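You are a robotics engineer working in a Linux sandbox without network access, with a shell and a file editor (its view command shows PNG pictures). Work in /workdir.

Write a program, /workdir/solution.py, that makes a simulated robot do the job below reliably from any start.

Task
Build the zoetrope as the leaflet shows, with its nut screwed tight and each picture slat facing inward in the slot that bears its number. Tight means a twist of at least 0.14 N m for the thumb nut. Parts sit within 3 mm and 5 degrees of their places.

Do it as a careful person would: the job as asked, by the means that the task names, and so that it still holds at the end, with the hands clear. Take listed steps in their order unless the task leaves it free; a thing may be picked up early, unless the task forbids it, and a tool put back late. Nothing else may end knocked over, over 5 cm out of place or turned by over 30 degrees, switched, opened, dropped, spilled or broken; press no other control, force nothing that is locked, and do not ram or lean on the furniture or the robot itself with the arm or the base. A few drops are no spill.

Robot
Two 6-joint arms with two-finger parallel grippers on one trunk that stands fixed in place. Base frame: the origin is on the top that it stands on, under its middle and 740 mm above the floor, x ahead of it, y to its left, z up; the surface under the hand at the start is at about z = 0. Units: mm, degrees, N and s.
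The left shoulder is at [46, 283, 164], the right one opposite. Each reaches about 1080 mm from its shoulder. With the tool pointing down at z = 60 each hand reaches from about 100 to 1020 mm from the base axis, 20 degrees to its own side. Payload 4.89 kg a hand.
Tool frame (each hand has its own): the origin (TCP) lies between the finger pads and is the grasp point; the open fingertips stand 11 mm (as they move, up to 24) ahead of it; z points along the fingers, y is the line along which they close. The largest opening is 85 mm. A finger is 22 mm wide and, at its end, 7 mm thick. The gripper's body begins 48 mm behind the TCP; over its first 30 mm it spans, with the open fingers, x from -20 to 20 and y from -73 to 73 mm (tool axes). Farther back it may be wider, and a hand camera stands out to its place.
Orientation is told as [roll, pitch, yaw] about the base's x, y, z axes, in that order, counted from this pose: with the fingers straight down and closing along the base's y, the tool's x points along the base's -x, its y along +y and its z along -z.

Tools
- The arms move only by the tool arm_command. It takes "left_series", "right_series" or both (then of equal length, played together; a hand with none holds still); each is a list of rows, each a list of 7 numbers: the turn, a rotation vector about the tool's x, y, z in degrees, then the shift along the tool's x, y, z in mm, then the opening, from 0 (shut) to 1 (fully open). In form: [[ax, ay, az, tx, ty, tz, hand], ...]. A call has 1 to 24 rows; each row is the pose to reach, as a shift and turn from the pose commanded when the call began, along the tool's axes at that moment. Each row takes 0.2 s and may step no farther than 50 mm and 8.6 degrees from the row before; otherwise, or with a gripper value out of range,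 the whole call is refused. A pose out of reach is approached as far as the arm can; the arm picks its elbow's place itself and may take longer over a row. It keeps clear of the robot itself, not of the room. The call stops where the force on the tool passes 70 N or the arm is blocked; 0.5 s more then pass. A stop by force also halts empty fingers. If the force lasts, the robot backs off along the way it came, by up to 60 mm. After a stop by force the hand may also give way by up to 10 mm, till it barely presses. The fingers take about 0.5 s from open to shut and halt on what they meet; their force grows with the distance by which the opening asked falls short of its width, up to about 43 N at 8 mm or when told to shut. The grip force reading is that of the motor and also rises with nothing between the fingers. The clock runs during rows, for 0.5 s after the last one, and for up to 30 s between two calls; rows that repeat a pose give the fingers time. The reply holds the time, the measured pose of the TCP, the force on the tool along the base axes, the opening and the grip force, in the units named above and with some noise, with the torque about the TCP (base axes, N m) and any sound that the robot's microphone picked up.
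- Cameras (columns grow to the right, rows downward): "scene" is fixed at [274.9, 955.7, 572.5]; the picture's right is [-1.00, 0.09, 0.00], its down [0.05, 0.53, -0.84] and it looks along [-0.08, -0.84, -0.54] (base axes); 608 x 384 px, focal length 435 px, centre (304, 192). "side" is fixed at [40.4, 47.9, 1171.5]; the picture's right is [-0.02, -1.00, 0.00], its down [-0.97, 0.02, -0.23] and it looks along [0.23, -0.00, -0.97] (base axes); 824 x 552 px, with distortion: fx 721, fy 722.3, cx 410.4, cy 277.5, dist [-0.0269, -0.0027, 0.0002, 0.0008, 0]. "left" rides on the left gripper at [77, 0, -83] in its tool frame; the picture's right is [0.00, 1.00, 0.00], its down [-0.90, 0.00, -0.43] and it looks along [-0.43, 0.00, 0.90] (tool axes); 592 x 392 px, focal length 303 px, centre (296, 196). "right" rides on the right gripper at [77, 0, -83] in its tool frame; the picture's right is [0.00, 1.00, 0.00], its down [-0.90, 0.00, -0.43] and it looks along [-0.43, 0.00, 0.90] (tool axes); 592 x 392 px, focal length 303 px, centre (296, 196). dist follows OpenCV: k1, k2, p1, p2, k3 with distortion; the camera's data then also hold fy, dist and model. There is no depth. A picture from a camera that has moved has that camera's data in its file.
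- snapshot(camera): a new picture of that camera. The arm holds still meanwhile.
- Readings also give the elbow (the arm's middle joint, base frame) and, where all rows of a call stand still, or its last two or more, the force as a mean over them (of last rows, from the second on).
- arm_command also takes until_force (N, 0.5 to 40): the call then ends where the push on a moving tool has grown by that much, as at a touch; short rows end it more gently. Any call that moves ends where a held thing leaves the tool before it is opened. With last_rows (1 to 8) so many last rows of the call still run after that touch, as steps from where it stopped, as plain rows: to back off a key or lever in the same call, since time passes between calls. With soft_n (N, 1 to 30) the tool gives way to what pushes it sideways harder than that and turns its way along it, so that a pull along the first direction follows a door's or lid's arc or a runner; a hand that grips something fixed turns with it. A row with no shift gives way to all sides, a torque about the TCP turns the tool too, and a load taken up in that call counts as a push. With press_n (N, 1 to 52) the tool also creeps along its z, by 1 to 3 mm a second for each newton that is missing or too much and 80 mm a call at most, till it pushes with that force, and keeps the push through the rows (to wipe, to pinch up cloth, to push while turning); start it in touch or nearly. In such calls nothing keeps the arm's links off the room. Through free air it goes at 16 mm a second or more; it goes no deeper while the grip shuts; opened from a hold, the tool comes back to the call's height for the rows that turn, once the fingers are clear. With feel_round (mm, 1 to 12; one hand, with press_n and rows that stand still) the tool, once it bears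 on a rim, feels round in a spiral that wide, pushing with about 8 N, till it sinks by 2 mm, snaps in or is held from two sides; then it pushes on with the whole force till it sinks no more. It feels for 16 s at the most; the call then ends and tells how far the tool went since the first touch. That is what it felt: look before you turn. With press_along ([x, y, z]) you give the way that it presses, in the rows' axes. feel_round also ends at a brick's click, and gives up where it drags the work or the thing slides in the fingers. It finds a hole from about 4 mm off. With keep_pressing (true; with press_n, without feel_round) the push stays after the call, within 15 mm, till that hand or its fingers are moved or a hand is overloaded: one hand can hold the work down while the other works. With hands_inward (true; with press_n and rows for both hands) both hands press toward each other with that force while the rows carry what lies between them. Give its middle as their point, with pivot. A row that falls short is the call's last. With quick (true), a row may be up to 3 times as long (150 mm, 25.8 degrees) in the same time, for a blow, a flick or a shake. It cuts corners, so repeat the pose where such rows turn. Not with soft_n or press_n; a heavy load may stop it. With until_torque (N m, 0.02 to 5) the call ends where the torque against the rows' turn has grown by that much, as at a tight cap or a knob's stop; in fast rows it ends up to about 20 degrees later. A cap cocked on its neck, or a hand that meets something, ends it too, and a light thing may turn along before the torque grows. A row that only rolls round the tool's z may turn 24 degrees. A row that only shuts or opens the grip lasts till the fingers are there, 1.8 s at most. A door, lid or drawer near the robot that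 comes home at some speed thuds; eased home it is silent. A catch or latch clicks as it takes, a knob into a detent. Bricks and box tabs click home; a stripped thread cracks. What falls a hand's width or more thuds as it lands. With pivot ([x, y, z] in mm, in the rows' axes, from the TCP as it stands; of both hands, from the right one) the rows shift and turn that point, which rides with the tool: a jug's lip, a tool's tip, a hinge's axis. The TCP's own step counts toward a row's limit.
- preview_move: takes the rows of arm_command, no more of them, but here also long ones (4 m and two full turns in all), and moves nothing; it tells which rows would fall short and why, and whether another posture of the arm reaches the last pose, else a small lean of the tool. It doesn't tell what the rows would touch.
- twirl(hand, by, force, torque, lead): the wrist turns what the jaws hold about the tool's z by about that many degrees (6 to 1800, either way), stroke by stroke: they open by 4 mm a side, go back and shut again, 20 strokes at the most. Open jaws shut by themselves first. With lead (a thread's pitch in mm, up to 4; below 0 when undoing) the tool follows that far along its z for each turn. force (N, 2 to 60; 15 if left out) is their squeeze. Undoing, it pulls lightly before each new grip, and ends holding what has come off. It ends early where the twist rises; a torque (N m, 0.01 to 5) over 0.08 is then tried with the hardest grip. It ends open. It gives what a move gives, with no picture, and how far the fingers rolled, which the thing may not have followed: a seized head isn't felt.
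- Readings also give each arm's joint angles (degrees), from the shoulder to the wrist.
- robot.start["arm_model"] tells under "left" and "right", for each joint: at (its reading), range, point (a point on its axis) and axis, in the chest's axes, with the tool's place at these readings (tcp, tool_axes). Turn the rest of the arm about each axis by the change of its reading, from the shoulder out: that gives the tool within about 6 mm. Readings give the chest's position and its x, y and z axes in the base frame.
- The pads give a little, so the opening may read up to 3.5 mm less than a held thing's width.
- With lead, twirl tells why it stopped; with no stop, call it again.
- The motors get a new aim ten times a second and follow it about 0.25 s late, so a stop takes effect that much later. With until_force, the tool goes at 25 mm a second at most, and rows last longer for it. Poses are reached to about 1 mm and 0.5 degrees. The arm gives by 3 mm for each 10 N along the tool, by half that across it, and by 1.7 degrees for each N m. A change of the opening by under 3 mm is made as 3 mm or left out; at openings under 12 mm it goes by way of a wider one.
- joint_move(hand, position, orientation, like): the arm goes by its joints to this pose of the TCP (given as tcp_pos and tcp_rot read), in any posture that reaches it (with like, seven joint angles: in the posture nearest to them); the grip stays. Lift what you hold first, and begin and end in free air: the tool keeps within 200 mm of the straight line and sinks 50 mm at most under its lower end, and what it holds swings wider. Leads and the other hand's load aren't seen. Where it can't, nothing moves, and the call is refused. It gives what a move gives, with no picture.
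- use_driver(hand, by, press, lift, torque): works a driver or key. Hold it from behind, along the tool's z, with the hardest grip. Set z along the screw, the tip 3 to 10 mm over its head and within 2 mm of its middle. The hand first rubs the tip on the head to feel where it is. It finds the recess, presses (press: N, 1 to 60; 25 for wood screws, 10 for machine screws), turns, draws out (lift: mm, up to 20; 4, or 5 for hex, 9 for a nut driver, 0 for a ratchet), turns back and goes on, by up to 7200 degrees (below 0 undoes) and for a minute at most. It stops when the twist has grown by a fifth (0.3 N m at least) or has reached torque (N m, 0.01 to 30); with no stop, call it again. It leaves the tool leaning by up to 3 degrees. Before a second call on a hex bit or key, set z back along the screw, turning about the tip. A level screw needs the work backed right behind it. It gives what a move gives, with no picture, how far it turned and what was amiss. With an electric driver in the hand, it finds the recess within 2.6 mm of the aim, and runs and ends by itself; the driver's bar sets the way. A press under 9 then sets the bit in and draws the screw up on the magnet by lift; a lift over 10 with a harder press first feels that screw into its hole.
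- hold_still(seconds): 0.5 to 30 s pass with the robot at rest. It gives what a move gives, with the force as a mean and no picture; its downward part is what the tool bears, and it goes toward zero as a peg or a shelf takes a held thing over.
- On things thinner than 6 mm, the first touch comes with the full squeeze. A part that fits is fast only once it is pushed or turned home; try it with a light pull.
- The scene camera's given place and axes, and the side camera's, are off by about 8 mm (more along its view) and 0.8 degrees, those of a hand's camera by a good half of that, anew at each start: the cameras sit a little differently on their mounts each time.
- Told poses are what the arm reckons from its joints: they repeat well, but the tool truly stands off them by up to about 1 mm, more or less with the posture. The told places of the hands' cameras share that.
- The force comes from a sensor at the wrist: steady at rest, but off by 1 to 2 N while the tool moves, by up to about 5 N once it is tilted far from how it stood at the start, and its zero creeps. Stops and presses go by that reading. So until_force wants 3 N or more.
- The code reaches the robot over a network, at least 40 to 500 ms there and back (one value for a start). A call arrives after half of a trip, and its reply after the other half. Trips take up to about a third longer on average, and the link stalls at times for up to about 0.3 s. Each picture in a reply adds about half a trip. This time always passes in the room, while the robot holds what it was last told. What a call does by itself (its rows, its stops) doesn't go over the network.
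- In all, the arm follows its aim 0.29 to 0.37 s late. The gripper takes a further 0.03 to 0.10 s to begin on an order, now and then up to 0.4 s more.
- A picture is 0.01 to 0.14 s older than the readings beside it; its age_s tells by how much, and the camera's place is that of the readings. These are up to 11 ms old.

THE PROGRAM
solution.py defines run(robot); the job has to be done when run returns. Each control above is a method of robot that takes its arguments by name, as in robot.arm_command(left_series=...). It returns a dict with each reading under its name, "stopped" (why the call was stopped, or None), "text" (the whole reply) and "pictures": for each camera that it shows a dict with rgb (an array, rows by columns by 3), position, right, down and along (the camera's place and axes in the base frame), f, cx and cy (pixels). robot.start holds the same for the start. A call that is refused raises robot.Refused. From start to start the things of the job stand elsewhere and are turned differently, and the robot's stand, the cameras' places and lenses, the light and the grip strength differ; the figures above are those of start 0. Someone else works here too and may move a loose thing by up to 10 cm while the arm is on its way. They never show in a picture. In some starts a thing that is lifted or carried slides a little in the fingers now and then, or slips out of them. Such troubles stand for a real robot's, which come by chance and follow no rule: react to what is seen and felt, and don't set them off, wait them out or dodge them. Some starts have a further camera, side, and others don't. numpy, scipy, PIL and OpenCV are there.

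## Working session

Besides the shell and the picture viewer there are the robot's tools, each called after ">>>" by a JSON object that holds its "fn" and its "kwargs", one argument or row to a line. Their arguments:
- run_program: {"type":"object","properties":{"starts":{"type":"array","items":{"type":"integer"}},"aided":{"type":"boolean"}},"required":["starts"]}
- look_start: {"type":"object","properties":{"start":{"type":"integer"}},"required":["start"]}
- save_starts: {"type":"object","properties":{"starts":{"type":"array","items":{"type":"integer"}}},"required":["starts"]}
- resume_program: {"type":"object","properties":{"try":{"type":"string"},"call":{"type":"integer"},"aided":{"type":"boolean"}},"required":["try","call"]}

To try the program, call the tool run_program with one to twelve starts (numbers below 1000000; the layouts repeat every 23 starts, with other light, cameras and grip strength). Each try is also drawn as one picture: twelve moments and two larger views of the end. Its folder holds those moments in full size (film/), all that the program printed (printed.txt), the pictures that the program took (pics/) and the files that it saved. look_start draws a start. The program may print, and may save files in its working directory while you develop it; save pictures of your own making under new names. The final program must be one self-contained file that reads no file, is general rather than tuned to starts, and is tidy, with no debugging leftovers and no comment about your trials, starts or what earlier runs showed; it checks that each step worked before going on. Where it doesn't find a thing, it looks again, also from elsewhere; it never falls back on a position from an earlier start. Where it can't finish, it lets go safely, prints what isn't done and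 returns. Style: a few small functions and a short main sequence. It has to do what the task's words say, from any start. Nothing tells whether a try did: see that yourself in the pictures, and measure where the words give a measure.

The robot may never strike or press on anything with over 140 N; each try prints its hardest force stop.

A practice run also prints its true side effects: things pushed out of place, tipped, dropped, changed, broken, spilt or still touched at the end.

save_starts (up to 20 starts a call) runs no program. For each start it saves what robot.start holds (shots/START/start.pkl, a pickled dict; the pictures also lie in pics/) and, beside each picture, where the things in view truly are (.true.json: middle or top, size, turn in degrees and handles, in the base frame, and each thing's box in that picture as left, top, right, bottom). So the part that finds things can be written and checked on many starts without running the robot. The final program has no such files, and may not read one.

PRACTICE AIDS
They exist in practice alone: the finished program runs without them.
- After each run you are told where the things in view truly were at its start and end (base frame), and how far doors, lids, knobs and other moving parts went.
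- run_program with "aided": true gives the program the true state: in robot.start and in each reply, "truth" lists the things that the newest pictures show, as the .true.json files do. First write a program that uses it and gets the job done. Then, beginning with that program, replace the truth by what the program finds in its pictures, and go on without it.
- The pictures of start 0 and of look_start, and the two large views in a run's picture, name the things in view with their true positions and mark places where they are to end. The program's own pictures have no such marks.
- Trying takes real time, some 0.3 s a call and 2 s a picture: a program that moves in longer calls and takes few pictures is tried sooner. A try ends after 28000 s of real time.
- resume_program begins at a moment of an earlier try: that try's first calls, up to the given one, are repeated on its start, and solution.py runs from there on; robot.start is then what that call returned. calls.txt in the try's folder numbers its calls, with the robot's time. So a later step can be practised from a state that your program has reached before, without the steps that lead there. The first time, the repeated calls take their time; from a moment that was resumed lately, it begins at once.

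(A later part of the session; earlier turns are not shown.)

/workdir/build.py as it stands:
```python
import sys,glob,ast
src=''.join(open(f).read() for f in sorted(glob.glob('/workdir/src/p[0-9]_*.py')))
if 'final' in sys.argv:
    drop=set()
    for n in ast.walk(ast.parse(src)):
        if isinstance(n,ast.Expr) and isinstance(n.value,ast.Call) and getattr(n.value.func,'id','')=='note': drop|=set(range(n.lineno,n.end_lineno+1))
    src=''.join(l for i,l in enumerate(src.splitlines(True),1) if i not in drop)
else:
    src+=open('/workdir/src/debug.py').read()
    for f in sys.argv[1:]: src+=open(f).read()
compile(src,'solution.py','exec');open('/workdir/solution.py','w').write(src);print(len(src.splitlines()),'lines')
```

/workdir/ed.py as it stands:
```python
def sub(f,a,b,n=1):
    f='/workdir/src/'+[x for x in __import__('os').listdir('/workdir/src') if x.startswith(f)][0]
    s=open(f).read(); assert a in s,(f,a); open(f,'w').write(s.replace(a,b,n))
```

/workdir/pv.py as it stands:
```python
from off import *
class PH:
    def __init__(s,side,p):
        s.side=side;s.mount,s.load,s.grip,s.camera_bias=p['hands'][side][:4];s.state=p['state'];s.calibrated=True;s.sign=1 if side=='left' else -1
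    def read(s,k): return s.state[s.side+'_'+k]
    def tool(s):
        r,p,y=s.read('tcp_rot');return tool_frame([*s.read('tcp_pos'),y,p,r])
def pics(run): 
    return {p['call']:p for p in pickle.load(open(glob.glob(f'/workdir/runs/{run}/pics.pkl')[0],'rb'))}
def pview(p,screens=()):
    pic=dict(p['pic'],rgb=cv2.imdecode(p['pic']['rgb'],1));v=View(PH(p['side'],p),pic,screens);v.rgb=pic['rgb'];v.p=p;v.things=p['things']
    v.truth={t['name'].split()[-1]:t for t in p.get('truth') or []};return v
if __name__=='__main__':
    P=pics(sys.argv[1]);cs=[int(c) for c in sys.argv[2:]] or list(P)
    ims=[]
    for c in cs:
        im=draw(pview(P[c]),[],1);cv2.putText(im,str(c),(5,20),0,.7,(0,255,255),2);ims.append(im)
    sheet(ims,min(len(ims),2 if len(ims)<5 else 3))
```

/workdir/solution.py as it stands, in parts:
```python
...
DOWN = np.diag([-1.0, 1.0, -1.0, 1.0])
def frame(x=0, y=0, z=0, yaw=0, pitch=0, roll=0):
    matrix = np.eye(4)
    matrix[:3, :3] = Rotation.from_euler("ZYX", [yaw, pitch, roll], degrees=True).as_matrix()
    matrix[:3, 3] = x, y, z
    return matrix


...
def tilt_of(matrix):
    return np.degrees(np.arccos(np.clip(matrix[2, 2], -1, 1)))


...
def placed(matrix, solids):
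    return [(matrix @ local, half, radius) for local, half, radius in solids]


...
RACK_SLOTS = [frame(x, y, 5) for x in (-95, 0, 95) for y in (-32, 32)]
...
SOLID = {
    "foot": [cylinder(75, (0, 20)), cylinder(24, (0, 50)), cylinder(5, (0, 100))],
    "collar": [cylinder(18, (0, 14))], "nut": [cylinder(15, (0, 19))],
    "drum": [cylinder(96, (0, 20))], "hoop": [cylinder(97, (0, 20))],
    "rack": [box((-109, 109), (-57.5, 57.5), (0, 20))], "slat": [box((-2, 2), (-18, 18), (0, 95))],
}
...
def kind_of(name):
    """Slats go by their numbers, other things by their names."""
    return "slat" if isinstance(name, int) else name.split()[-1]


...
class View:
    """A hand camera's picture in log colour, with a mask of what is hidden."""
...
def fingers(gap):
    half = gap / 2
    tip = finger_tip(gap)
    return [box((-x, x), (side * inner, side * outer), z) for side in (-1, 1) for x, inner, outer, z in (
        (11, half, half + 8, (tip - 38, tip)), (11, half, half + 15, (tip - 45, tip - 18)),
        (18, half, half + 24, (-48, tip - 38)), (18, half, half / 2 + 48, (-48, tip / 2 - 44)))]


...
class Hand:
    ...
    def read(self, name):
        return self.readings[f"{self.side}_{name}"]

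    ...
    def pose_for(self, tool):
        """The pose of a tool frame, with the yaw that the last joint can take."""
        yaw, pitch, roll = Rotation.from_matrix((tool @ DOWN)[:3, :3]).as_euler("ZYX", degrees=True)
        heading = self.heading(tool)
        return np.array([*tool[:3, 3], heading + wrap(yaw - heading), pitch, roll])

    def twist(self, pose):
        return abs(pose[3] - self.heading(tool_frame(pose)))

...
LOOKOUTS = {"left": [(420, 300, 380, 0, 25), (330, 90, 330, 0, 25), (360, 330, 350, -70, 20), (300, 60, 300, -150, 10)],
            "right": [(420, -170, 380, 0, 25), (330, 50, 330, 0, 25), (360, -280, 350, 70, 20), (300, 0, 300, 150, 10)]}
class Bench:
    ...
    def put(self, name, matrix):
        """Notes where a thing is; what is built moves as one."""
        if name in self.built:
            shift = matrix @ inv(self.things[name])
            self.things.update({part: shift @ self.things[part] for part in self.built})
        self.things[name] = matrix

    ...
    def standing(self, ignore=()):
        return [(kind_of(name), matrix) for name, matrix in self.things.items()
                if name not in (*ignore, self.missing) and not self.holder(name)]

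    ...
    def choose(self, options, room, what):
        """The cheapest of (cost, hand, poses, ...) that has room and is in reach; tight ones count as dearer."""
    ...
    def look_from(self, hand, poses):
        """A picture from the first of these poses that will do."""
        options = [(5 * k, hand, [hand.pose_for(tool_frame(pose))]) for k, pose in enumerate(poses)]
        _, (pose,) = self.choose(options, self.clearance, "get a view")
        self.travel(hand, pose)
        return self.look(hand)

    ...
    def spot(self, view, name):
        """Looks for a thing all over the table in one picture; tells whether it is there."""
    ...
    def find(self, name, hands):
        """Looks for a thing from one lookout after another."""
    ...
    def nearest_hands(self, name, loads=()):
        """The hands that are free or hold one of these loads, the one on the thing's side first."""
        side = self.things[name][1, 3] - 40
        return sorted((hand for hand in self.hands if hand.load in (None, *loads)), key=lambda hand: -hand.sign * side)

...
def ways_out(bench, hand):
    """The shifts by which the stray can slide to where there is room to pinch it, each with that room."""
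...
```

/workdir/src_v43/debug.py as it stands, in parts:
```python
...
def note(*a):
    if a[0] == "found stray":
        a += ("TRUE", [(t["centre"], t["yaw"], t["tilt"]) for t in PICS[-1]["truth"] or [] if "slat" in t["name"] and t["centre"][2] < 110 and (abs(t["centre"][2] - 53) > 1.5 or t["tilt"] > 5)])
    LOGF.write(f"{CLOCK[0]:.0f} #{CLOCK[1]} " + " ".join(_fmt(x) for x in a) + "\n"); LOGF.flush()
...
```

```bash
cd /workdir && cat > /tmp/e.py <<'E'
import sys; sys.path.insert(0,'/workdir')
from ed import sub
sub('p3','''    return max([(found @ inv(middle), support * (abs(found[2, 0]) < .2 and tilt_of(found) > 20)) for found, support in fits],
               key=lambda found: found[1])
''','''    on_edge = [(found, support) for found, support in fits if abs(found[2, 0]) < .2 and tilt_of(found) > 20]
    found, support = max(on_edge, key=lambda pair: pair[1], default=(slat, 0))
    return found @ inv(middle), support
''')
sub('p5','''        return View(hand, picture, [placed(matrix, SOLID[kind])[0] for kind, matrix in self.standing() if kind == "slat"])
''','''        slats = [placed(matrix, SOLID[kind])[0] for kind, matrix in self.standing() if kind == "slat"]
        return View(hand, picture, slats)
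''')
sub('p6','''    for hand, names in ((bench.right, ("right rack", "hoop")), (bench.left, ("left rack", "drum", "foot", "collar", "nut"))):
        view = bench.look_from(hand, [np.r_[LOOKOUTS[hand.side][0], 0]])
        for name in names:
            if not bench.spot(view, name):
                bench.find(name, [hand] if "rack" in name else bench.hands)
        bench.things.update({n: bench.things[names[0]] @ place for n, place in enumerate(RACK_SLOTS, 4 - 3 * hand.sign)})
''','''    for hand, parts in ((bench.right, ["hoop"]), (bench.left, ["drum", "foot", "collar", "nut"])):
        view, rack = bench.look_from(hand, [np.r_[LOOKOUTS[hand.side][0], 0]]), f"{hand.side} rack"
        for name in (rack, *parts):
            if not bench.spot(view, name):
                bench.find(name, [hand] if name == rack else bench.hands)
        for number, place in enumerate(RACK_SLOTS, 4 - 3 * hand.sign):  # any numbers will do until they are read
            bench.put(number, bench.things[rack] @ place)
''')
sub('p6','''    """Carries a round part to a height over its place, turned as suits the arm and with the fingers away from some slats.

    Returns that turn.
    """''','''    """Carries a round part over its place, with the fingers away from some slats; returns how it is turned there."""''')
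sub('p6','''    """Measures the foot or the drum from where the hand is, and has it searched for if it is gone; returns the picture."""''',
'''    """Measures the foot or the drum from where the hand is, searching for it if it is gone; returns the picture."""''')
sub('p6','''    options = [(abs(z - 48) + abs(pitch), hand, [hand.pose_for(point @ frame(yaw=turn, pitch=pitch) @ frame(z=15) @ DOWN)])
''','''    options = [(abs(z - 48) + abs(pitch), hand, [hand.pose_for(point @ frame(yaw=turn, pitch=pitch) @ tool_at(15))])
''')
sub('p6','''    options = [(norm(shift) / 3 + 10 * max(0, 8 - room) + start[4] / 2 + hand.twist(start) / 15, hand,
                [start, start + [*shift, 0, 0, 0]]) for shift, room in ways_out(bench, hand) if room > 5 for start in starts]
''','''    options = [(norm(shift) / 3 + 10 * max(0, 8 - room) + start[4] / 2 + hand.twist(start) / 15,
                hand, [start, start + [*shift, 0, 0, 0]])
               for shift, room in ways_out(bench, hand) if room > 5 for start in starts]
''')
sub('p6','''    hand, (start,), turn = bench.choose(options, partial(bench.clearance, gap=42, lifts=(0, 30)), f"reach slat {number}")
''','''    room = partial(bench.clearance, gap=42, lifts=(0, 30))
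    hand, (start,), turn = bench.choose(options, room, f"reach slat {number}")
''')
sub('p6','''@ tool_at(15))])''','''@ back)])''')
sub('p6','''    hand = bench.nearest_hands(number)[0]
    options = [(abs(z - 48)''','''    hand, back = bench.nearest_hands(number)[0], frame(z=15) @ DOWN
    options = [(abs(z - 48)''')
s=open('/workdir/src/'+[f for f in __import__('os').listdir('/workdir/src') if f.startswith('p3')][0]).read()
i=s.index('def fingers(gap)');blk=s[i:]
sub('p3',blk,'')
sub('p2','''def kind_of(name):''',blk.rstrip('\n')+'\n\n\ndef kind_of(name):')
sub('p7','''        except (Trouble, bench.robot.Refused) as trouble:
            note("TROUBLE", trouble,''','''        except Exception as trouble:
            note("TROUBLE", repr(trouble) if isinstance(trouble, Trouble) else "BUG " + traceback.format_exc()[-600:],''')
E
python3 /tmp/e.py;python3 build.py final;  awk 'length>120{print FNR": "length": "$0}' solution.py; grep -n -B3 -A1 "^# ------" solution.py | head -70
```

```text
1444 lines
20-    """A step did not work."""
21-
22-
23:# ---------------------------------------------------------------- geometry
24-
--
90-    return np.min(np.hypot(np.maximum(side, 0), np.maximum(z, 0)) + np.minimum(np.maximum(side, z), 0))
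91-
92-
93:# ---------------------------------------------------------------- what the parts look like
94-
--
190-DRUM_OUTLINE = np.vstack([ring(96, 19.6, DARK, 36, wall=19.6), ring(74, 6, -DARK, 36), ring(14, 26, BRASS, 8, wall=20)])
191-
192-
193:# ---------------------------------------------------------------- what takes up room
194-
--
251-    return "slat" if isinstance(name, int) else name.split()[-1]
252-
253-
254:# ---------------------------------------------------------------- seeing
255-
--
454-    return best
455-
456-
457:# ---------------------------------------------------------------- moving
458-
--
575-            raise Trouble(f"the {kind_of(name)} slipped out of the fingers")
576-
577-
578:# ---------------------------------------------------------------- the bench: where things are, and how to get there
579-
--
760-        raise Trouble(f"the {name} can't be made out")
761-
762-
763:# ---------------------------------------------------------------- getting to know the cameras and the parts
764-
--
832-    bench.built.append("foot")
833-
834-
835:# ---------------------------------------------------------------- picking up
836-
--
929-        hand.grip = inv(view.tool) @ found
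930-
931-
932:# ---------------------------------------------------------------- putting in place
933-
--
1027-    let_go(bench, hand, (lower_to_rack if kind_of(hand.load) == "slat" else lower_to_table)(bench, hand))
1028-
1029-
1030:# ---------------------------------------------------------------- a slat that has fallen over
1031-
--
1184-    take_stray(bench, number)
1185-
1186-
1187:# ---------------------------------------------------------------- the leaflet's steps
1188-
--
1397-        for number in leaning or [max(range(1, 13), key=lambda number: bench.things[number][:2, 0] @ shift)]:
1398-            squeeze(bench, number)
1399-    raise Trouble("the slats don't stay upright")
1400:# ---------------------------------------------------------------- the job
```

```bash
cd /workdir && printf '\n\n' >> src/p6_job.py && python3 build.py
```

```text
1532 lines
```

>>> {"fn": "run_program", "kwargs": {
  "starts": [144,145,161,162,163,164,165,166,167,168,169,170],
  "aided": true
}}

```text
start 144: the program ran to its end; ended at 1139 s after 422 calls; force stops 0; side effects: none; picture: runs/048_start144/film.png
truly, at the start (base frame, mm): zoetrope foot middle [296.0, 66.0, 50.0], turned -72.0 degrees; steel collar middle [128.0, 89.0, 7.0], turned -79.0 degrees; slotted drum middle [276.0, 429.0, 13.0], turned -94.0 degrees; picture slat middle [265.0, -96.0, 53.0], turned -90.0 degrees; picture slat middle [170.0, 216.0, 53.0], turned -90.0 degrees; picture slat middle [360.0, 216.0, 53.0], turned -90.0 degrees; picture slat middle [170.0, -96.0, 53.0], turned -90.0 degrees; picture slat middle [265.0, 216.0, 53.0], turned -90.0 degrees; picture slat middle [360.0, -96.0, 53.0], turned -90.0 degrees; picture slat middle [170.0, 280.0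, 53.0], turned -90.0 degrees; picture slat middle [265.0, -160.0, 53.0], turned -90.0 degrees; picture slat middle [360.0, -160.0, 53.0], turned -90.0 degrees; picture slat middle [265.0, 280.0, 53.0], turned -90.0 degrees; picture slat middle [170.0, -160.0, 53.0], turned -90.0 degrees; picture slat middle [360.0, 280.0, 53.0], turned -90.0 degrees; red hoop middle [317.0, -342.0, 10.0], turned -125.0 degrees
truly, at the end (base frame, mm): zoetrope foot middle [295.0, 65.0, 50.0], turned -72.0 degrees; slotted drum middle [295.0, 65.0, 77.0], turned -90.0 degrees; picture slat middle [265.0, -96.0, 53.0], turned -90.0 degrees; picture slat middle [170.0, 216.0, 53.0], turned -90.0 degrees; picture slat middle [360.0, 216.0, 53.0], turned -90.0 degrees; picture slat middle [170.0, -96.0, 53.0], turned -90.0 degrees; picture slat middle [265.0, 217.0, 53.0], turned -90.0 degrees; picture slat middle [360.0, -96.0, 53.0], turned -90.0 degrees; picture slat middle [170.0, 280.0, 53.0], turned -90.0 degrees; picture slat middle [265.0, -160.0, 53.0], turned -90.0 degrees; picture slat middle [360.0, -160.0, 53.0], turned -90.0 degrees; picture slat middle [265.0, 268.0, 55.0], turned -90.0 degrees; picture slat middle [170.0, -160.0, 53.0], turned -90.0 degrees; picture slat middle [360.0, 280.0, 53.0], turned -90.0 degrees; red hoop middle [317.0, -342.0, 10.0], turned -125.0 degrees; thumb nut middle [295.0, 65.0, 100.0], turned 80.0 degrees
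Stopped because slat 10 is not in its rack. Not done: slat 10, slat 11, slat 12, slat 1, slat 2, slat 3, slat 4, slat 5, slat 6, slat 7, slat 8, slat 9, the hoop, standing the slats upright

start 145: the program ran to its end; ended at 953 s after 597 calls; force stops 0; side effects: none; picture: runs/048_start145/film.png
truly, at the start (base frame, mm): zoetrope foot middle [337.0, 130.0, 50.0], turned -104.0 degrees; steel collar middle [165.0, 145.0, 7.0], turned -56.0 degrees; slotted drum middle [260.0, 462.0, 13.0], turned -90.0 degrees; picture slat middle [315.0, -46.0, 53.0], turned -90.0 degrees; picture slat middle [220.0, 266.0, 53.0], turned -90.0 degrees; picture slat middle [410.0, 266.0, 53.0], turned -90.0 degrees; picture slat middle [220.0, -46.0, 53.0], turned -90.0 degrees; picture slat middle [315.0, 266.0, 53.0], turned -90.0 degrees; picture slat middle [410.0, -46.0, 53.0], turned -90.0 degrees; picture slat middle [220.0, 330.0, 53.0], turned -90.0 degrees; picture slat middle [315.0, -110.0, 53.0], turned -90.0 degrees; picture slat middle [410.0, -110.0, 53.0], turned -90.0 degrees; picture slat middle [315.0, 330.0, 53.0], turned -90.0 degrees; picture slat middle [220.0, -110.0, 53.0], turned -90.0 degrees; picture slat middle [410.0, 330.0, 53.0], turned -90.0 degrees; red hoop middle [373.0, -289.0, 10.0], turned -125.0 degrees
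truly, at the end (base frame, mm): zoetrope foot middle [336.0, 130.0, 50.0], turned -104.0 degrees; steel collar middle [337.0, 130.0, 57.0], turned -58.0 degrees; slotted drum middle [337.0, 130.0, 77.0], turned -92.0 degrees; picture slat middle [423.0, 127.0, 118.0], turned -92.0 degrees; picture slat middle [409.0, 84.0, 118.0], turned -122.0 degrees; picture slat middle [377.0, 54.0, 118.0], turned -152.0 degrees; picture slat middle [333.0, 44.0, 118.0], turned 178.0 degrees; picture slat middle [291.0, 57.0, 118.0], turned 148.0 degrees; picture slat middle [260.0, 89.0, 118.0], turned 118.0 degrees; picture slat middle [251.0, 132.0, 118.0], turned 88.0 degrees; picture slat middle [265.0, 175.0, 118.0], turned 58.0 degrees; picture slat middle [297.0, 205.0, 118.0], turned 28.0 degrees; picture slat middle [340.0, 216.0, 118.0], turned -2.0 degrees; picture slat middle [383.0, 203.0, 118.0], turned -32.0 degrees; picture slat middle [413.0, 170.0, 118.0], turned -62.0 degrees; red hoop middle [338.0, 130.0, 159.0], turned -130.0 degrees

start 161: the program ran to its end; ended at 1004 s after 581 calls; force stops 0; side effects: none; picture: runs/048_start161/film.png
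truly, at the start (base frame, mm): zoetrope foot middle [294.0, 30.0, 50.0], turned -105.0 degrees; steel collar middle [145.0, 112.0, 7.0], turned -75.0 degrees; slotted drum middle [313.0, 429.0, 13.0], turned -96.0 degrees; picture slat middle [265.0, -96.0, 53.0], turned -90.0 degrees; picture slat middle [170.0, 216.0, 53.0], turned -90.0 degrees; picture slat middle [360.0, 216.0, 53.0], turned -90.0 degrees; picture slat middle [170.0, -96.0, 53.0], turned -90.0 degrees; picture slat middle [265.0, 216.0, 53.0], turned -90.0 degrees; picture slat middle [360.0, -96.0, 53.0], turned -90.0 degrees; picture slat middle [170.0, 280.0, 53.0], turned -90.0 degrees; picture slat middle [265.0, -160.0, 53.0], turned -90.0 degrees; picture slat middle [360.0, -160.0, 53.0], turned -90.0 degrees; picture slat middle [265.0, 280.0, 53.0], turned -90.0 degrees; picture slat middle [170.0, -160.0, 53.0], turned -90.0 degrees; picture slat middle [360.0, 280.0, 53.0], turned -90.0 degrees; red hoop middle [286.0, -341.0, 10.0], turned -62.0 degrees
truly, at the end (base frame, mm): zoetrope foot middle [294.0, 29.0, 50.0], turned -105.0 degrees; steel collar middle [294.0, 29.0, 57.0], turned -75.0 degrees; slotted drum middle [294.0, 30.0, 77.0], turned -106.0 degrees; picture slat middle [377.0, 6.0, 118.0], turned -106.0 degrees; picture slat middle [354.0, -32.0, 118.0], turned -136.0 degrees; picture slat middle [316.0, -54.0, 118.0], turned -166.0 degrees; picture slat middle [271.0, -53.0, 118.0], turned 164.0 degrees; picture slat middle [234.0, -30.0, 118.0], turned 134.0 degrees; picture slat middle [212.0, 9.0, 118.0], turned 104.0 degrees; picture slat middle [212.0, 53.0, 118.0], turned 74.0 degrees; picture slat middle [234.0, 91.0, 118.0], turned 44.0 degrees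; picture slat middle [273.0, 113.0, 118.0], turned 14.0 degrees; picture slat middle [318.0, 112.0, 118.0], turned -16.0 degrees; picture slat middle [356.0, 90.0, 118.0], turned -46.0 degrees; picture slat middle [378.0, 50.0, 118.0], turned -76.0 degrees; red hoop middle [294.0, 30.0, 159.0], turned -63.0 degrees

start 162: the program ran to its end; ended at 985 s after 581 calls; force stops 0; side effects: none; picture: runs/048_start162/film.png
truly, at the start (base frame, mm): zoetrope foot middle [293.0, 63.0, 50.0], turned -102.0 degrees; steel collar middle [106.0, 98.0, 7.0], turned -120.0 degrees; slotted drum middle [257.0, 464.0, 13.0], turned -120.0 degrees; picture slat middle [265.0, -96.0, 53.0], turned -90.0 degrees; picture slat middle [170.0, 216.0, 53.0], turned -90.0 degrees; picture slat middle [360.0, 216.0, 53.0], turned -90.0 degrees; picture slat middle [170.0, -96.0, 53.0], turned -90.0 degrees; picture slat middle [265.0, 216.0, 53.0], turned -90.0 degrees; picture slat middle [360.0, -96.0, 53.0], turned -90.0 degrees; picture slat middle [170.0, 280.0, 53.0], turned -90.0 degrees; picture slat middle [265.0, -160.0, 53.0], turned -90.0 degrees; picture slat middle [360.0, -160.0, 53.0], turned -90.0 degrees; picture slat middle [265.0, 280.0, 53.0], turned -90.0 degrees; picture slat middle [170.0, -160.0, 53.0], turned -90.0 degrees; picture slat middle [360.0, 280.0, 53.0], turned -90.0 degrees; red hoop middle [266.0, -344.0, 10.0], turned -92.0 degrees
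truly, at the end (base frame, mm): zoetrope foot middle [292.0, 60.0, 50.0], turned -102.0 degrees; slotted drum middle [292.0, 60.0, 77.0], turned -120.0 degrees; picture slat middle [366.0, 16.0, 118.0], turned -121.0 degrees; picture slat middle [335.0, -15.0, 118.0], turned -150.0 degrees; picture slat middle [292.0, -26.0, 118.0], turned 180.0 degrees; picture slat middle [249.0, -14.0, 118.0], turned 150.0 degrees; picture slat middle [217.0, 18.0, 118.0], turned 120.0 degrees; picture slat middle [206.0, 61.0, 118.0], turned 90.0 degrees; picture slat middle [218.0, 103.0, 118.0], turned 60.0 degrees; picture slat middle [250.0, 134.0, 118.0], turned 29.0 degrees; picture slat middle [292.0, 145.0, 118.0], turned -1.0 degrees; picture slat middle [335.0, 134.0, 118.0], turned -30.0 degrees; picture slat middle [366.0, 103.0, 118.0], turned -60.0 degrees; picture slat middle [378.0, 59.0, 118.0], turned -90.0 degrees; red hoop middle [292.0, 60.0, 159.0], turned -92.0 degrees; thumb nut middle [292.0, 60.0, 100.0], turned -37.0 degrees

start 163: the program ran to its end; ended at 1014 s after 536 calls; force stops 0; side effects: none; picture: runs/048_start163/film.png
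truly, at the start (base frame, mm): zoetrope foot middle [358.0, 108.0, 50.0], turned -90.0 degrees; steel collar middle [205.0, 120.0, 7.0], turned -103.0 degrees; slotted drum middle [275.0, 488.0, 13.0], turned -104.0 degrees; picture slat middle [315.0, -46.0, 53.0], turned -90.0 degrees; picture slat middle [220.0, 266.0, 53.0], turned -90.0 degrees; picture slat middle [410.0, 266.0, 53.0], turned -90.0 degrees; picture slat middle [220.0, -46.0, 53.0], turned -90.0 degrees; picture slat middle [315.0, 266.0, 53.0], turned -90.0 degrees; picture slat middle [410.0, -46.0, 53.0], turned -90.0 degrees; picture slat middle [220.0, 330.0, 53.0], turned -90.0 degrees; picture slat middle [315.0, -110.0, 53.0], turned -90.0 degrees; picture slat middle [410.0, -110.0, 53.0], turned -90.0 degrees; picture slat middle [315.0, 330.0, 53.0], turned -90.0 degrees; picture slat middle [220.0, -110.0, 53.0], turned -90.0 degrees; picture slat middle [410.0, 330.0, 53.0], turned -90.0 degrees; red hoop middle [231.0, -279.0, 10.0], turned -88.0 degrees
truly, at the end (base frame, mm): zoetrope foot middle [358.0, 108.0, 50.0], turned -90.0 degrees; steel collar middle [358.0, 108.0, 57.0], turned -103.0 degrees; slotted drum middle [358.0, 108.0, 77.0], turned -105.0 degrees; picture slat middle [441.0, 86.0, 118.0], turned -105.0 degrees; picture slat middle [419.0, 47.0, 118.0], turned -135.0 degrees; picture slat middle [381.0, 25.0, 118.0], turned -165.0 degrees; picture slat middle [336.0, 25.0, 118.0], turned 165.0 degrees; picture slat middle [297.0, 47.0, 118.0], turned 135.0 degrees; picture slat middle [276.0, 86.0, 118.0], turned 105.0 degrees; picture slat middle [275.0, 131.0, 118.0], turned 75.0 degrees; picture slat middle [298.0, 169.0, 118.0], turned 45.0 degrees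; picture slat middle [336.0, 192.0, 118.0], turned 15.0 degrees; picture slat middle [381.0, 191.0, 118.0], turned -15.0 degrees; picture slat middle [419.0, 169.0, 118.0], turned -45.0 degrees; picture slat middle [441.0, 131.0, 118.0], turned -75.0 degrees; red hoop middle [358.0, 108.0, 159.0], turned -87.0 degrees

start 164: the program ran to its end; ended at 1735 s after 1187 calls; force stops 0; side effects: none; picture: runs/048_start164/film.png
truly, at the start (base frame, mm): zoetrope foot middle [322.0, 113.0, 50.0], turned -85.0 degrees; steel collar middle [191.0, 178.0, 7.0], turned -70.0 degrees; slotted drum middle [275.0, 469.0, 13.0], turned -88.0 degrees; picture slat middle [315.0, -46.0, 53.0], turned -90.0 degrees; picture slat middle [220.0, 266.0, 53.0], turned -90.0 degrees; picture slat middle [410.0, 266.0, 53.0], turned -90.0 degrees; picture slat middle [220.0, -46.0, 53.0], turned -90.0 degrees; picture slat middle [315.0, 266.0, 53.0], turned -90.0 degrees; picture slat middle [410.0, -46.0, 53.0], turned -90.0 degrees; picture slat middle [220.0, 330.0, 53.0], turned -90.0 degrees; picture slat middle [315.0, -110.0, 53.0], turned -90.0 degrees; picture slat middle [410.0, -110.0, 53.0], turned -90.0 degrees; picture slat middle [315.0, 330.0, 53.0], turned -90.0 degrees; picture slat middle [220.0, -110.0, 53.0], turned -90.0 degrees; picture slat middle [410.0, 330.0, 53.0], turned -90.0 degrees; red hoop middle [203.0, -257.0, 10.0], turned -89.0 degrees
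truly, at the end (base frame, mm): zoetrope foot middle [322.0, 112.0, 50.0], turned -85.0 degrees; steel collar middle [322.0, 112.0, 57.0], turned -72.0 degrees; slotted drum middle [322.0, 112.0, 77.0], turned -90.0 degrees; picture slat middle [408.0, 112.0, 118.0], turned -90.0 degrees; picture slat middle [397.0, 69.0, 118.0], turned -120.0 degrees; picture slat middle [365.0, 38.0, 118.0], turned -150.0 degrees; picture slat middle [322.0, 26.0, 118.0], turned -180.0 degrees; picture slat middle [279.0, 37.0, 118.0], turned 150.0 degrees; picture slat middle [248.0, 70.0, 118.0], turned 120.0 degrees; picture slat middle [236.0, 112.0, 118.0], turned 90.0 degrees; picture slat middle [248.0, 155.0, 118.0], turned 60.0 degrees; picture slat middle [279.0, 186.0, 118.0], turned 30.0 degrees; picture slat middle [321.0, 199.0, 118.0], turned 0.0 degrees; picture slat middle [364.0, 186.0, 118.0], turned -30.0 degrees; picture slat middle [396.0, 155.0, 118.0], turned -60.0 degrees; red hoop middle [322.0, 111.0, 159.0], turned -89.0 degrees

start 165: the program ran to its end; ended at 1168 s after 666 calls; force stops 0; side effects: none; picture: runs/048_start165/film.png
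truly, at the start (base frame, mm): zoetrope foot middle [342.0, 132.0, 50.0], turned -81.0 degrees; steel collar middle [164.0, 91.0, 7.0], turned -91.0 degrees; slotted drum middle [258.0, 490.0, 13.0], turned -96.0 degrees; picture slat middle [315.0, -46.0, 53.0], turned -90.0 degrees; picture slat middle [220.0, 266.0, 53.0], turned -90.0 degrees; picture slat middle [410.0, 266.0, 53.0], turned -90.0 degrees; picture slat middle [220.0, -46.0, 53.0], turned -90.0 degrees; picture slat middle [315.0, 266.0, 53.0], turned -90.0 degrees; picture slat middle [410.0, -46.0, 53.0], turned -90.0 degrees; picture slat middle [220.0, 330.0, 53.0], turned -90.0 degrees; picture slat middle [315.0, -110.0, 53.0], turned -90.0 degrees; picture slat middle [410.0, -110.0, 53.0], turned -90.0 degrees; picture slat middle [315.0, 330.0, 53.0], turned -90.0 degrees; picture slat middle [220.0, -110.0, 53.0], turned -90.0 degrees; picture slat middle [410.0, 330.0, 53.0], turned -90.0 degrees; red hoop middle [353.0, -303.0, 10.0], turned -102.0 degrees
truly, at the end (base frame, mm): zoetrope foot middle [342.0, 131.0, 50.0], turned -81.0 degrees; steel collar middle [342.0, 131.0, 57.0], turned -91.0 degrees; slotted drum middle [341.0, 132.0, 77.0], turned -106.0 degrees; picture slat middle [424.0, 109.0, 118.0], turned -106.0 degrees; picture slat middle [401.0, 70.0, 118.0], turned -136.0 degrees; picture slat middle [362.0, 48.0, 118.0], turned -166.0 degrees; picture slat middle [318.0, 50.0, 118.0], turned 164.0 degrees; picture slat middle [280.0, 72.0, 118.0], turned 134.0 degrees; picture slat middle [259.0, 111.0, 118.0], turned 104.0 degrees; picture slat middle [259.0, 155.0, 118.0], turned 74.0 degrees; picture slat middle [283.0, 193.0, 118.0], turned 44.0 degrees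; picture slat middle [321.0, 215.0, 118.0], turned 14.0 degrees; picture slat middle [365.0, 213.0, 118.0], turned -16.0 degrees; picture slat middle [403.0, 192.0, 118.0], turned -46.0 degrees; picture slat middle [425.0, 153.0, 118.0], turned -76.0 degrees; red hoop middle [342.0, 132.0, 159.0], turned -104.0 degrees

start 166: the program ran to its end; ended at 1079 s after 579 calls; force stops 0; side effects: none; picture: runs/048_start166/film.png
truly, at the start (base frame, mm): zoetrope foot middle [331.0, 78.0, 50.0], turned -99.0 degrees; steel collar middle [140.0, 112.0, 7.0], turned -86.0 degrees; slotted drum middle [421.0, 515.0, 13.0], turned -94.0 degrees; picture slat middle [315.0, -46.0, 53.0], turned -90.0 degrees; picture slat middle [220.0, 266.0, 53.0], turned -90.0 degrees; picture slat middle [410.0, 266.0, 53.0], turned -90.0 degrees; picture slat middle [220.0, -46.0, 53.0], turned -90.0 degrees; picture slat middle [315.0, 266.0, 53.0], turned -90.0 degrees; picture slat middle [410.0, -46.0, 53.0], turned -90.0 degrees; picture slat middle [220.0, 330.0, 53.0], turned -90.0 degrees; picture slat middle [315.0, -110.0, 53.0], turned -90.0 degrees; picture slat middle [410.0, -110.0, 53.0], turned -90.0 degrees; picture slat middle [315.0, 330.0, 53.0], turned -90.0 degrees; picture slat middle [220.0, -110.0, 53.0], turned -90.0 degrees; picture slat middle [410.0, 330.0, 53.0], turned -90.0 degrees; red hoop middle [237.0, -264.0, 10.0], turned -101.0 degrees
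truly, at the end (base frame, mm): zoetrope foot middle [331.0, 78.0, 50.0], turned -98.0 degrees; steel collar middle [330.0, 77.0, 57.0], turned -85.0 degrees; slotted drum middle [330.0, 78.0, 77.0], turned -91.0 degrees; picture slat middle [416.0, 76.0, 118.0], turned -91.0 degrees; picture slat middle [403.0, 33.0, 118.0], turned -121.0 degrees; picture slat middle [372.0, 2.0, 118.0], turned -151.0 degrees; picture slat middle [328.0, -8.0, 118.0], turned 179.0 degrees; picture slat middle [286.0, 5.0, 118.0], turned 149.0 degrees; picture slat middle [255.0, 36.0, 118.0], turned 119.0 degrees; picture slat middle [244.0, 80.0, 118.0], turned 89.0 degrees; picture slat middle [257.0, 122.0, 118.0], turned 60.0 degrees; picture slat middle [288.0, 153.0, 118.0], turned 29.0 degrees; picture slat middle [332.0, 164.0, 118.0], turned -1.0 degrees; picture slat middle [375.0, 152.0, 118.0], turned -31.0 degrees; picture slat middle [405.0, 119.0, 118.0], turned -61.0 degrees; red hoop middle [329.0, 78.0, 159.0], turned -100.0 degrees

start 167: the program ran to its end; ended at 1092 s after 609 calls; force stops 0; side effects: none; picture: runs/048_start167/film.png
truly, at the start (base frame, mm): zoetrope foot middle [296.0, 66.0, 50.0], turned -72.0 degrees; steel collar middle [128.0, 89.0, 7.0], turned -79.0 degrees; slotted drum middle [276.0, 429.0, 13.0], turned -94.0 degrees; picture slat middle [265.0, -96.0, 53.0], turned -90.0 degrees; picture slat middle [170.0, 216.0, 53.0], turned -90.0 degrees; picture slat middle [360.0, 216.0, 53.0], turned -90.0 degrees; picture slat middle [170.0, -96.0, 53.0], turned -90.0 degrees; picture slat middle [265.0, 216.0, 53.0], turned -90.0 degrees; picture slat middle [360.0, -96.0, 53.0], turned -90.0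 degrees; picture slat middle [170.0, 280.0, 53.0], turned -90.0 degrees; picture slat middle [265.0, -160.0, 53.0], turned -90.0 degrees; picture slat middle [360.0, -160.0, 53.0], turned -90.0 degrees; picture slat middle [265.0, 280.0, 53.0], turned -90.0 degrees; picture slat middle [170.0, -160.0, 53.0], turned -90.0 degrees; picture slat middle [360.0, 280.0, 53.0], turned -90.0 degrees; red hoop middle [317.0, -342.0, 10.0], turned -125.0 degrees
truly, at the end (base frame, mm): zoetrope foot middle [296.0, 65.0, 50.0], turned -72.0 degrees; steel collar middle [296.0, 65.0, 57.0], turned -78.0 degrees; slotted drum middle [296.0, 65.0, 77.0], turned -90.0 degrees; picture slat middle [382.0, 64.0, 118.0], turned -90.0 degrees; picture slat middle [370.0, 21.0, 118.0], turned -121.0 degrees; picture slat middle [338.0, -10.0, 118.0], turned -150.0 degrees; picture slat middle [296.0, -22.0, 118.0], turned 180.0 degrees; picture slat middle [252.0, -10.0, 118.0], turned 150.0 degrees; picture slat middle [221.0, 21.0, 118.0], turned 120.0 degrees; picture slat middle [209.0, 65.0, 118.0], turned 90.0 degrees; picture slat middle [221.0, 107.0, 118.0], turned 60.0 degrees; picture slat middle [253.0, 139.0, 118.0], turned 30.0 degrees; picture slat middle [296.0, 151.0, 118.0], turned 0.0 degrees; picture slat middle [339.0, 138.0, 118.0], turned -30.0 degrees; picture slat middle [370.0, 107.0, 118.0], turned -60.0 degrees; red hoop middle [296.0, 64.0, 159.0], turned -125.0 degrees

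start 168: the program ran to its end; ended at 1050 s after 597 calls; force stops 0; side effects: none; picture: runs/048_start168/film.png
truly, at the start (base frame, mm): zoetrope foot middle [337.0, 130.0, 50.0], turned -104.0 degrees; steel collar middle [165.0, 145.0, 7.0], turned -56.0 degrees; slotted drum middle [260.0, 462.0, 13.0], turned -90.0 degrees; picture slat middle [315.0, -46.0, 53.0], turned -90.0 degrees; picture slat middle [220.0, 266.0, 53.0], turned -90.0 degrees; picture slat middle [410.0, 266.0, 53.0], turned -90.0 degrees; picture slat middle [220.0, -46.0, 53.0], turned -90.0 degrees; picture slat middle [315.0, 266.0, 53.0], turned -90.0 degrees; picture slat middle [410.0, -46.0, 53.0], turned -90.0 degrees; picture slat middle [220.0, 330.0, 53.0], turned -90.0 degrees; picture slat middle [315.0, -110.0, 53.0], turned -90.0 degrees; picture slat middle [410.0, -110.0, 53.0], turned -90.0 degrees; picture slat middle [315.0, 330.0, 53.0], turned -90.0 degrees; picture slat middle [220.0, -110.0, 53.0], turned -90.0 degrees; picture slat middle [410.0, 330.0, 53.0], turned -90.0 degrees; red hoop middle [373.0, -289.0, 10.0], turned -125.0 degrees
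truly, at the end (base frame, mm): zoetrope foot middle [336.0, 130.0, 50.0], turned -104.0 degrees; steel collar middle [337.0, 130.0, 57.0], turned -59.0 degrees; slotted drum middle [336.0, 130.0, 77.0], turned -90.0 degrees; picture slat middle [422.0, 130.0, 118.0], turned -90.0 degrees; picture slat middle [411.0, 87.0, 118.0], turned -120.0 degrees; picture slat middle [380.0, 56.0, 118.0], turned -150.0 degrees; picture slat middle [337.0, 45.0, 118.0], turned -180.0 degrees; picture slat middle [294.0, 55.0, 118.0], turned 150.0 degrees; picture slat middle [263.0, 87.0, 118.0], turned 120.0 degrees; picture slat middle [250.0, 129.0, 118.0], turned 90.0 degrees; picture slat middle [262.0, 172.0, 118.0], turned 60.0 degrees; picture slat middle [293.0, 203.0, 118.0], turned 30.0 degrees; picture slat middle [336.0, 214.0, 118.0], turned 0.0 degrees; picture slat middle [378.0, 204.0, 118.0], turned -30.0 degrees; picture slat middle [410.0, 173.0, 118.0], turned -60.0 degrees; red hoop middle [337.0, 130.0, 159.0], turned -126.0 degrees

start 169: the program ran to its end; ended at 1060 s after 633 calls; force stops 0; side effects: none; picture: runs/048_start169/film.png
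truly, at the start (base frame, mm): zoetrope foot middle [354.0, 140.0, 50.0], turned -103.0 degrees; steel collar middle [183.0, 82.0, 7.0], turned -92.0 degrees; slotted drum middle [275.0, 514.0, 13.0], turned -106.0 degrees; picture slat middle [315.0, -46.0, 53.0], turned -90.0 degrees; picture slat middle [220.0, 266.0, 53.0], turned -90.0 degrees; picture slat middle [410.0, 266.0, 53.0], turned -90.0 degrees; picture slat middle [220.0, -46.0, 53.0], turned -90.0 degrees; picture slat middle [315.0, 266.0, 53.0], turned -90.0 degrees; picture slat middle [410.0, -46.0, 53.0], turned -90.0 degrees; picture slat middle [220.0, 330.0, 53.0], turned -90.0 degrees; picture slat middle [315.0, -110.0, 53.0], turned -90.0 degrees; picture slat middle [410.0, -110.0, 53.0], turned -90.0 degrees; picture slat middle [315.0, 330.0, 53.0], turned -90.0 degrees; picture slat middle [220.0, -110.0, 53.0], turned -90.0 degrees; picture slat middle [410.0, 330.0, 53.0], turned -90.0 degrees; red hoop middle [318.0, -291.0, 10.0], turned -101.0 degrees
truly, at the end (base frame, mm): zoetrope foot middle [354.0, 139.0, 50.0], turned -103.0 degrees; steel collar middle [354.0, 139.0, 57.0], turned -90.0 degrees; slotted drum middle [354.0, 139.0, 77.0], turned -105.0 degrees; picture slat middle [437.0, 118.0, 118.0], turned -105.0 degrees; picture slat middle [415.0, 79.0, 118.0], turned -134.0 degrees; picture slat middle [377.0, 57.0, 118.0], turned -164.0 degrees; picture slat middle [332.0, 56.0, 118.0], turned 165.0 degrees; picture slat middle [294.0, 79.0, 118.0], turned 135.0 degrees; picture slat middle [271.0, 116.0, 118.0], turned 106.0 degrees; picture slat middle [271.0, 161.0, 118.0], turned 75.0 degrees; picture slat middle [293.0, 200.0, 118.0], turned 46.0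 degrees; picture slat middle [331.0, 222.0, 118.0], turned 16.0 degrees; picture slat middle [376.0, 223.0, 118.0], turned -14.0 degrees; picture slat middle [415.0, 201.0, 118.0], turned -44.0 degrees; picture slat middle [437.0, 162.0, 118.0], turned -74.0 degrees; red hoop middle [354.0, 139.0, 159.0], turned -101.0 degrees

start 170: the program ran to its end; ended at 1165 s after 630 calls; force stops 0; side effects: none; picture: runs/048_start170/film.png
truly, at the start (base frame, mm): zoetrope foot middle [306.0, 37.0, 50.0], turned -110.0 degrees; steel collar middle [132.0, 89.0, 7.0], turned -62.0 degrees; slotted drum middle [287.0, 459.0, 13.0], turned -110.0 degrees; picture slat middle [265.0, -96.0, 53.0], turned -90.0 degrees; picture slat middle [170.0, 216.0, 53.0], turned -90.0 degrees; picture slat middle [360.0, 216.0, 53.0], turned -90.0 degrees; picture slat middle [170.0, -96.0, 53.0], turned -90.0 degrees; picture slat middle [265.0, 216.0, 53.0], turned -90.0 degrees; picture slat middle [360.0, -96.0, 53.0], turned -90.0 degrees; picture slat middle [170.0, 280.0, 53.0], turned -90.0 degrees; picture slat middle [265.0, -160.0, 53.0], turned -90.0 degrees; picture slat middle [360.0, -160.0, 53.0], turned -90.0 degrees; picture slat middle [265.0, 280.0, 53.0], turned -90.0 degrees; picture slat middle [170.0, -160.0, 53.0], turned -90.0 degrees; picture slat middle [360.0, 280.0, 53.0], turned -90.0 degrees; red hoop middle [276.0, -360.0, 10.0], turned -113.0 degrees
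truly, at the end (base frame, mm): zoetrope foot middle [305.0, 36.0, 50.0], turned -110.0 degrees; steel collar middle [305.0, 36.0, 57.0], turned -61.0 degrees; slotted drum middle [306.0, 36.0, 77.0], turned -105.0 degrees; picture slat middle [389.0, 14.0, 118.0], turned -105.0 degrees; picture slat middle [367.0, -24.0, 118.0], turned -135.0 degrees; picture slat middle [328.0, -47.0, 118.0], turned -165.0 degrees; picture slat middle [284.0, -47.0, 118.0], turned 165.0 degrees; picture slat middle [245.0, -25.0, 118.0], turned 135.0 degrees; picture slat middle [222.0, 13.0, 118.0], turned 105.0 degrees; picture slat middle [222.0, 58.0, 118.0], turned 75.0 degrees; picture slat middle [245.0, 97.0, 118.0], turned 46.0 degrees; picture slat middle [283.0, 119.0, 118.0], turned 15.0 degrees; picture slat middle [327.0, 119.0, 118.0], turned -15.0 degrees; picture slat middle [366.0, 97.0, 118.0], turned -44.0 degrees; picture slat middle [388.0, 59.0, 118.0], turned -75.0 degrees; red hoop middle [306.0, 35.0, 159.0], turned -113.0 degrees
```

```bash
cd /workdir; for s in 144 145 161 162 163 164 165 166 167 168 169 170; do echo "== $s: $(grep -E 'TROUBLE' runs/048_start$s/log.txt | sed -E 's/^([0-9]+) (#[0-9]+) TROUBLE Trouble\(.(.*).\) \[0 0\]/\2 \3;/' | head -9 | tr '\n' ' ') push $(grep -c ' push ' runs/048_start$s/log.txt) squeeze $(( $(grep -c ' squeeze ' runs/048_start$s/log.txt)/6 )) cpu $(grep END runs/048_start$s/log.txt | awk '{print $5}')"; done; python3 - <<'E'
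import sys; sys.path.insert(0,'/workdir')
from pv import *
P=pics('048_start144');last=None
for c,p in P.items():
    t=[(t['centre'],t['tilt']) for t in p['truth'] or [] if 'slat' in t['name'] and abs(t['centre'][0]-265)<9 and t['centre'][1]>250]
    if t and t!=last: print(c,t);last=t
E
```

```text
== 144: #198 the slat slipped out of the fingers; #205 slat 10 is not in its rack; #253 slat 10 is nowhere to be seen; #259 slat 10 is not in its rack; #307 slat 10 is nowhere to be seen; #313 slat 10 is not in its rack; #361 slat 10 is nowhere to be seen; #367 slat 10 is not in its rack; #415 slat 10 is nowhere to be seen;  push 0 squeeze 0 cpu 478.5
== 145: #515 the hoop slipped out of the fingers;  push 14 squeeze 1 cpu 21.4
== 161:  push 19 squeeze 0 cpu 20.0
== 162:  push 11 squeeze 3 cpu 24.8
== 163:  push 9 squeeze 2 cpu 20.1
== 164: #353 the slat slipped out of the fingers; #362 slat 7 is not in its rack; #497 there is no way to take the stray; #688 there is no way to take the stray; #823 there is no way to take the stray; #853 the fingers met something on their way to the stray;  push 22 squeeze 1 cpu 88.8
== 165: #588 the fingers missed the hoop;  push 24 squeeze 0 cpu 24.3
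== 166:  push 12 squeeze 4 cpu 19.7
== 167: #268 the slat slipped out of the fingers;  push 12 squeeze 3 cpu 26.3
== 168:  push 18 squeeze 1 cpu 21.0
== 169: #87 the fingers missed the nut; #213 the slat slipped out of the fingers;  push 15 squeeze 3 cpu 22.8
== 170:  push 21 squeeze 2 cpu 24.0
6 [([265.0, 280.0, 53.0], 0)]
197 [([265.0, 268.0, 55.0], 19)]
203 [([265.0, 268.0, 55.0], 18)]
```

```bash
cd /workdir && export OMP_NUM_THREADS=1; awk '{n=substr($2,2)+0} n>=192 && n<=225' runs/048_start144/log.txt | grep -v " stray [-0-9]" | cut -c1-210; python3 pv.py 048_start144 198 205 209 212
```

```text
417 #193 feel left [0.37 0.34 -0.30 0.18 0.00 0.00] [0.20 -0.10 0.70] None
417 #193 before closing [265.2 280.5 91.7 -89.7 0.00 0.00] [0.20 -0.10 0.70]
418 #194 closed 10 4.10 27.9 [0.20 -0.10 1.10]
418 #195 truth-in-hand 10 [-0.16 -0.20 -0.50] tilt 0 0.00 at [265.2 280.5 91.7] gap 4.10
418 #195 pic closed
419 #196 truth-in-hand!! 10 [-13.0 -0.11 52.5] tilt 21 0.10 at [265.0 280.3 146.7] gap 0.00
419 #198 TROUBLE Trouble('the slat slipped out of the fingers') [0 0]
420 #199 feel left [0.00 0.00 -40.1 0.00 0.00 -0.10] [-0.10 0.10 0.20] stopped in row 1 (left hand): the held thing left the tool; the commanded pose is now the measured one
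420 #200 chose take the slat left [264.8 280.2 92.0 -89.9 0.00 0.00] cost 5.76 room 29.6
420 #201 chose get a view left [254.8 280.1 150.0 0.12 0.00 0.00] cost 0 room 26.3
423 #203 measure 10 left <[266.8 277.9 5.00 0.12 0.00 0.00]> support 0.09 moved 3.04
423 #205 TROUBLE Trouble('slat 10 is not in its rack') [0 0]
426 #206 feel left [-0.40 -0.20 0.30 -0.20 0.00 -0.10] [-0.50 -0.10 -0.10] None
426 #207 chose get a view left [254.8 280.1 150.0 0.12 0.00 0.00] cost 0 room 38.3
427 #210 chose get a view left [224.8 280.1 210.0 0.12 0.00 0.00] cost 0 room 53.2
428 #212 found stray <[310.1 230.9 9.08 7.24 -1.90 -70.3]> tipped 0.48 TRUE [[[265.0 268.0 55.0] -90.0 18]]
428 #213 chose get a view left [265.0 280.3 230.0 -113.5 0.00 0.00] cost 0 room 51.6
438 #216 chose get a view left [265.0 280.3 230.0 -3.48 0.00 0.00] cost 0 room 51.6
442 #219 chose get a view left [265.0 280.3 230.0 106.5 0.00 0.00] cost 0 room 51.6
446 #221 found stray <[409.4 248.8 1.10 -81.6 -0.79 -3.68]> False 0.49 TRUE [[[265.0 268.0 55.0] -90.0 18]]
446 #222 chose get a view left [264.8 280.2 230.0 -113.5 0.00 0.00] cost 0 room 51.7
```

```bash
cd /workdir && awk '{n=substr($2,2)+0} n>=350 && n<=900' runs/048_start164/log.txt | grep -E "TROUBLE|found stray|chose (free|take|hand|lift)|dragged|closed" | cut -c1-190 | head -30; grep -c unreach runs/048_start164/log.txt
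```

```text
762 #353 TROUBLE Trouble('the slat slipped out of the fingers') [0 0]
762 #356 chose take the slat left [219.6 327.2 91.8 -90.2 10.0 0.00] cost 15.8 room 15.3
768 #362 TROUBLE Trouble('slat 7 is not in its rack') [0 0]
782 #382 found stray <[220.7 312.4 57.1 4.85 -3.67 24.0]> tipped 0.25 TRUE [[[141.0 275.0 2.00] 121.0 90]]
804 #391 found stray <[140.6 274.2 -0.22 -149.6 1.37 1.86]> True 1.13 TRUE [[[141.0 275.0 2.00] 121.0 90]]
828 #401 found stray <[140.4 274.2 -0.39 -149.5 0.79 0.75]> True 1.13 TRUE [[[141.0 275.0 2.00] 121.0 90]]
845 #490 chose free the slat left [139.2 276.2 28.3 -60.0 20.0 0.00] cost 32.0 room 21.9
890 #494 dragged [-30.0 -52.0 0.00 0.00 0.00 0.00] [0.01 -0.65 1.67 0.20 -0.00 0.40] [1.70 2.20 4.50]
891 #497 TROUBLE Trouble('there is no way to take the stray') [0 0]
909 #507 found stray <[120.2 237.7 -0.40 -149.6 1.13 2.13]> True 1.13 TRUE [[[121.0 238.0 2.00] 120.0 90]]
926 #681 chose free the slat left [118.5 239.4 28.3 -45.0 20.0 0.00] cost 20.6 room 27.8
1008 #685 dragged [30.0 0.00 0.00 0.00 0.00 0.00] [-0.37 -0.16 1.68 -0.10 0.10 0.00] [-2.40 0.70 4.80]
1010 #688 TROUBLE Trouble('there is no way to take the stray') [0 0]
1028 #698 found stray <[135.7 238.4 -0.15 -149.7 1.00 1.58]> True 1.11 TRUE [[[136.0 239.0 2.00] 120.0 90]]
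1044 #816 chose free the slat left [133.7 239.6 28.6 -30.0 20.0 -0.00] cost 20.1 room 40.8
1101 #820 dragged [-26.0 -15.0 0.00 0.00 0.00 0.00] [0.52 -0.37 1.33 -0.30 -0.40 0.30] [1.70 1.90 4.20]
1102 #823 TROUBLE Trouble('there is no way to take the stray') [0 0]
1121 #833 found stray <[120.1 227.7 -0.10 -149.8 1.45 1.81]> True 1.13 TRUE [[[121.0 228.0 2.00] 120.0 90]]
1121 #847 chose take the stray left [110.4 222.0 21.1 -149.8 31.5 0.00] cost 35.0 room 61.3
1146 #853 TROUBLE Trouble('the fingers met something on their way to the stray') [0 0]
1163 #863 found stray <[105.8 164.4 0.17 -152.5 1.07 -1.27]> True 1.13 TRUE [[[106.0 165.0 2.00] 118.0 90]]
1163 #864 chose take the stray left [105.5 164.2 19.0 27.5 -1.07 0.00] cost 5.28 room 68.7
1180 #869 closed stray 35.9 29.6 [0.20 0.50 0.80]
1180 #870 pic closed
1182 #873 chose hand the slat over left [340.0 358.7 191.9 90.0 45.0 -0.00] cost 0 room 64.0
1187 #875 chose take the slat right [340.7 315.9 202.7 0.04 -0.14 44.8] cost 3.57 room 12.0
1197 #879 closed 7 4.10 31.5 [0.20 -1.10 -0.20]
1219 #890 chose take the slat right [314.9 -110.0 92.0 -90.0 0.00 0.00] cost 8.24 room 12.0
1234 #897 closed 8 4.10 31.6 [0.60 -0.90 0.10]
1234 #898 pic closed
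409
```

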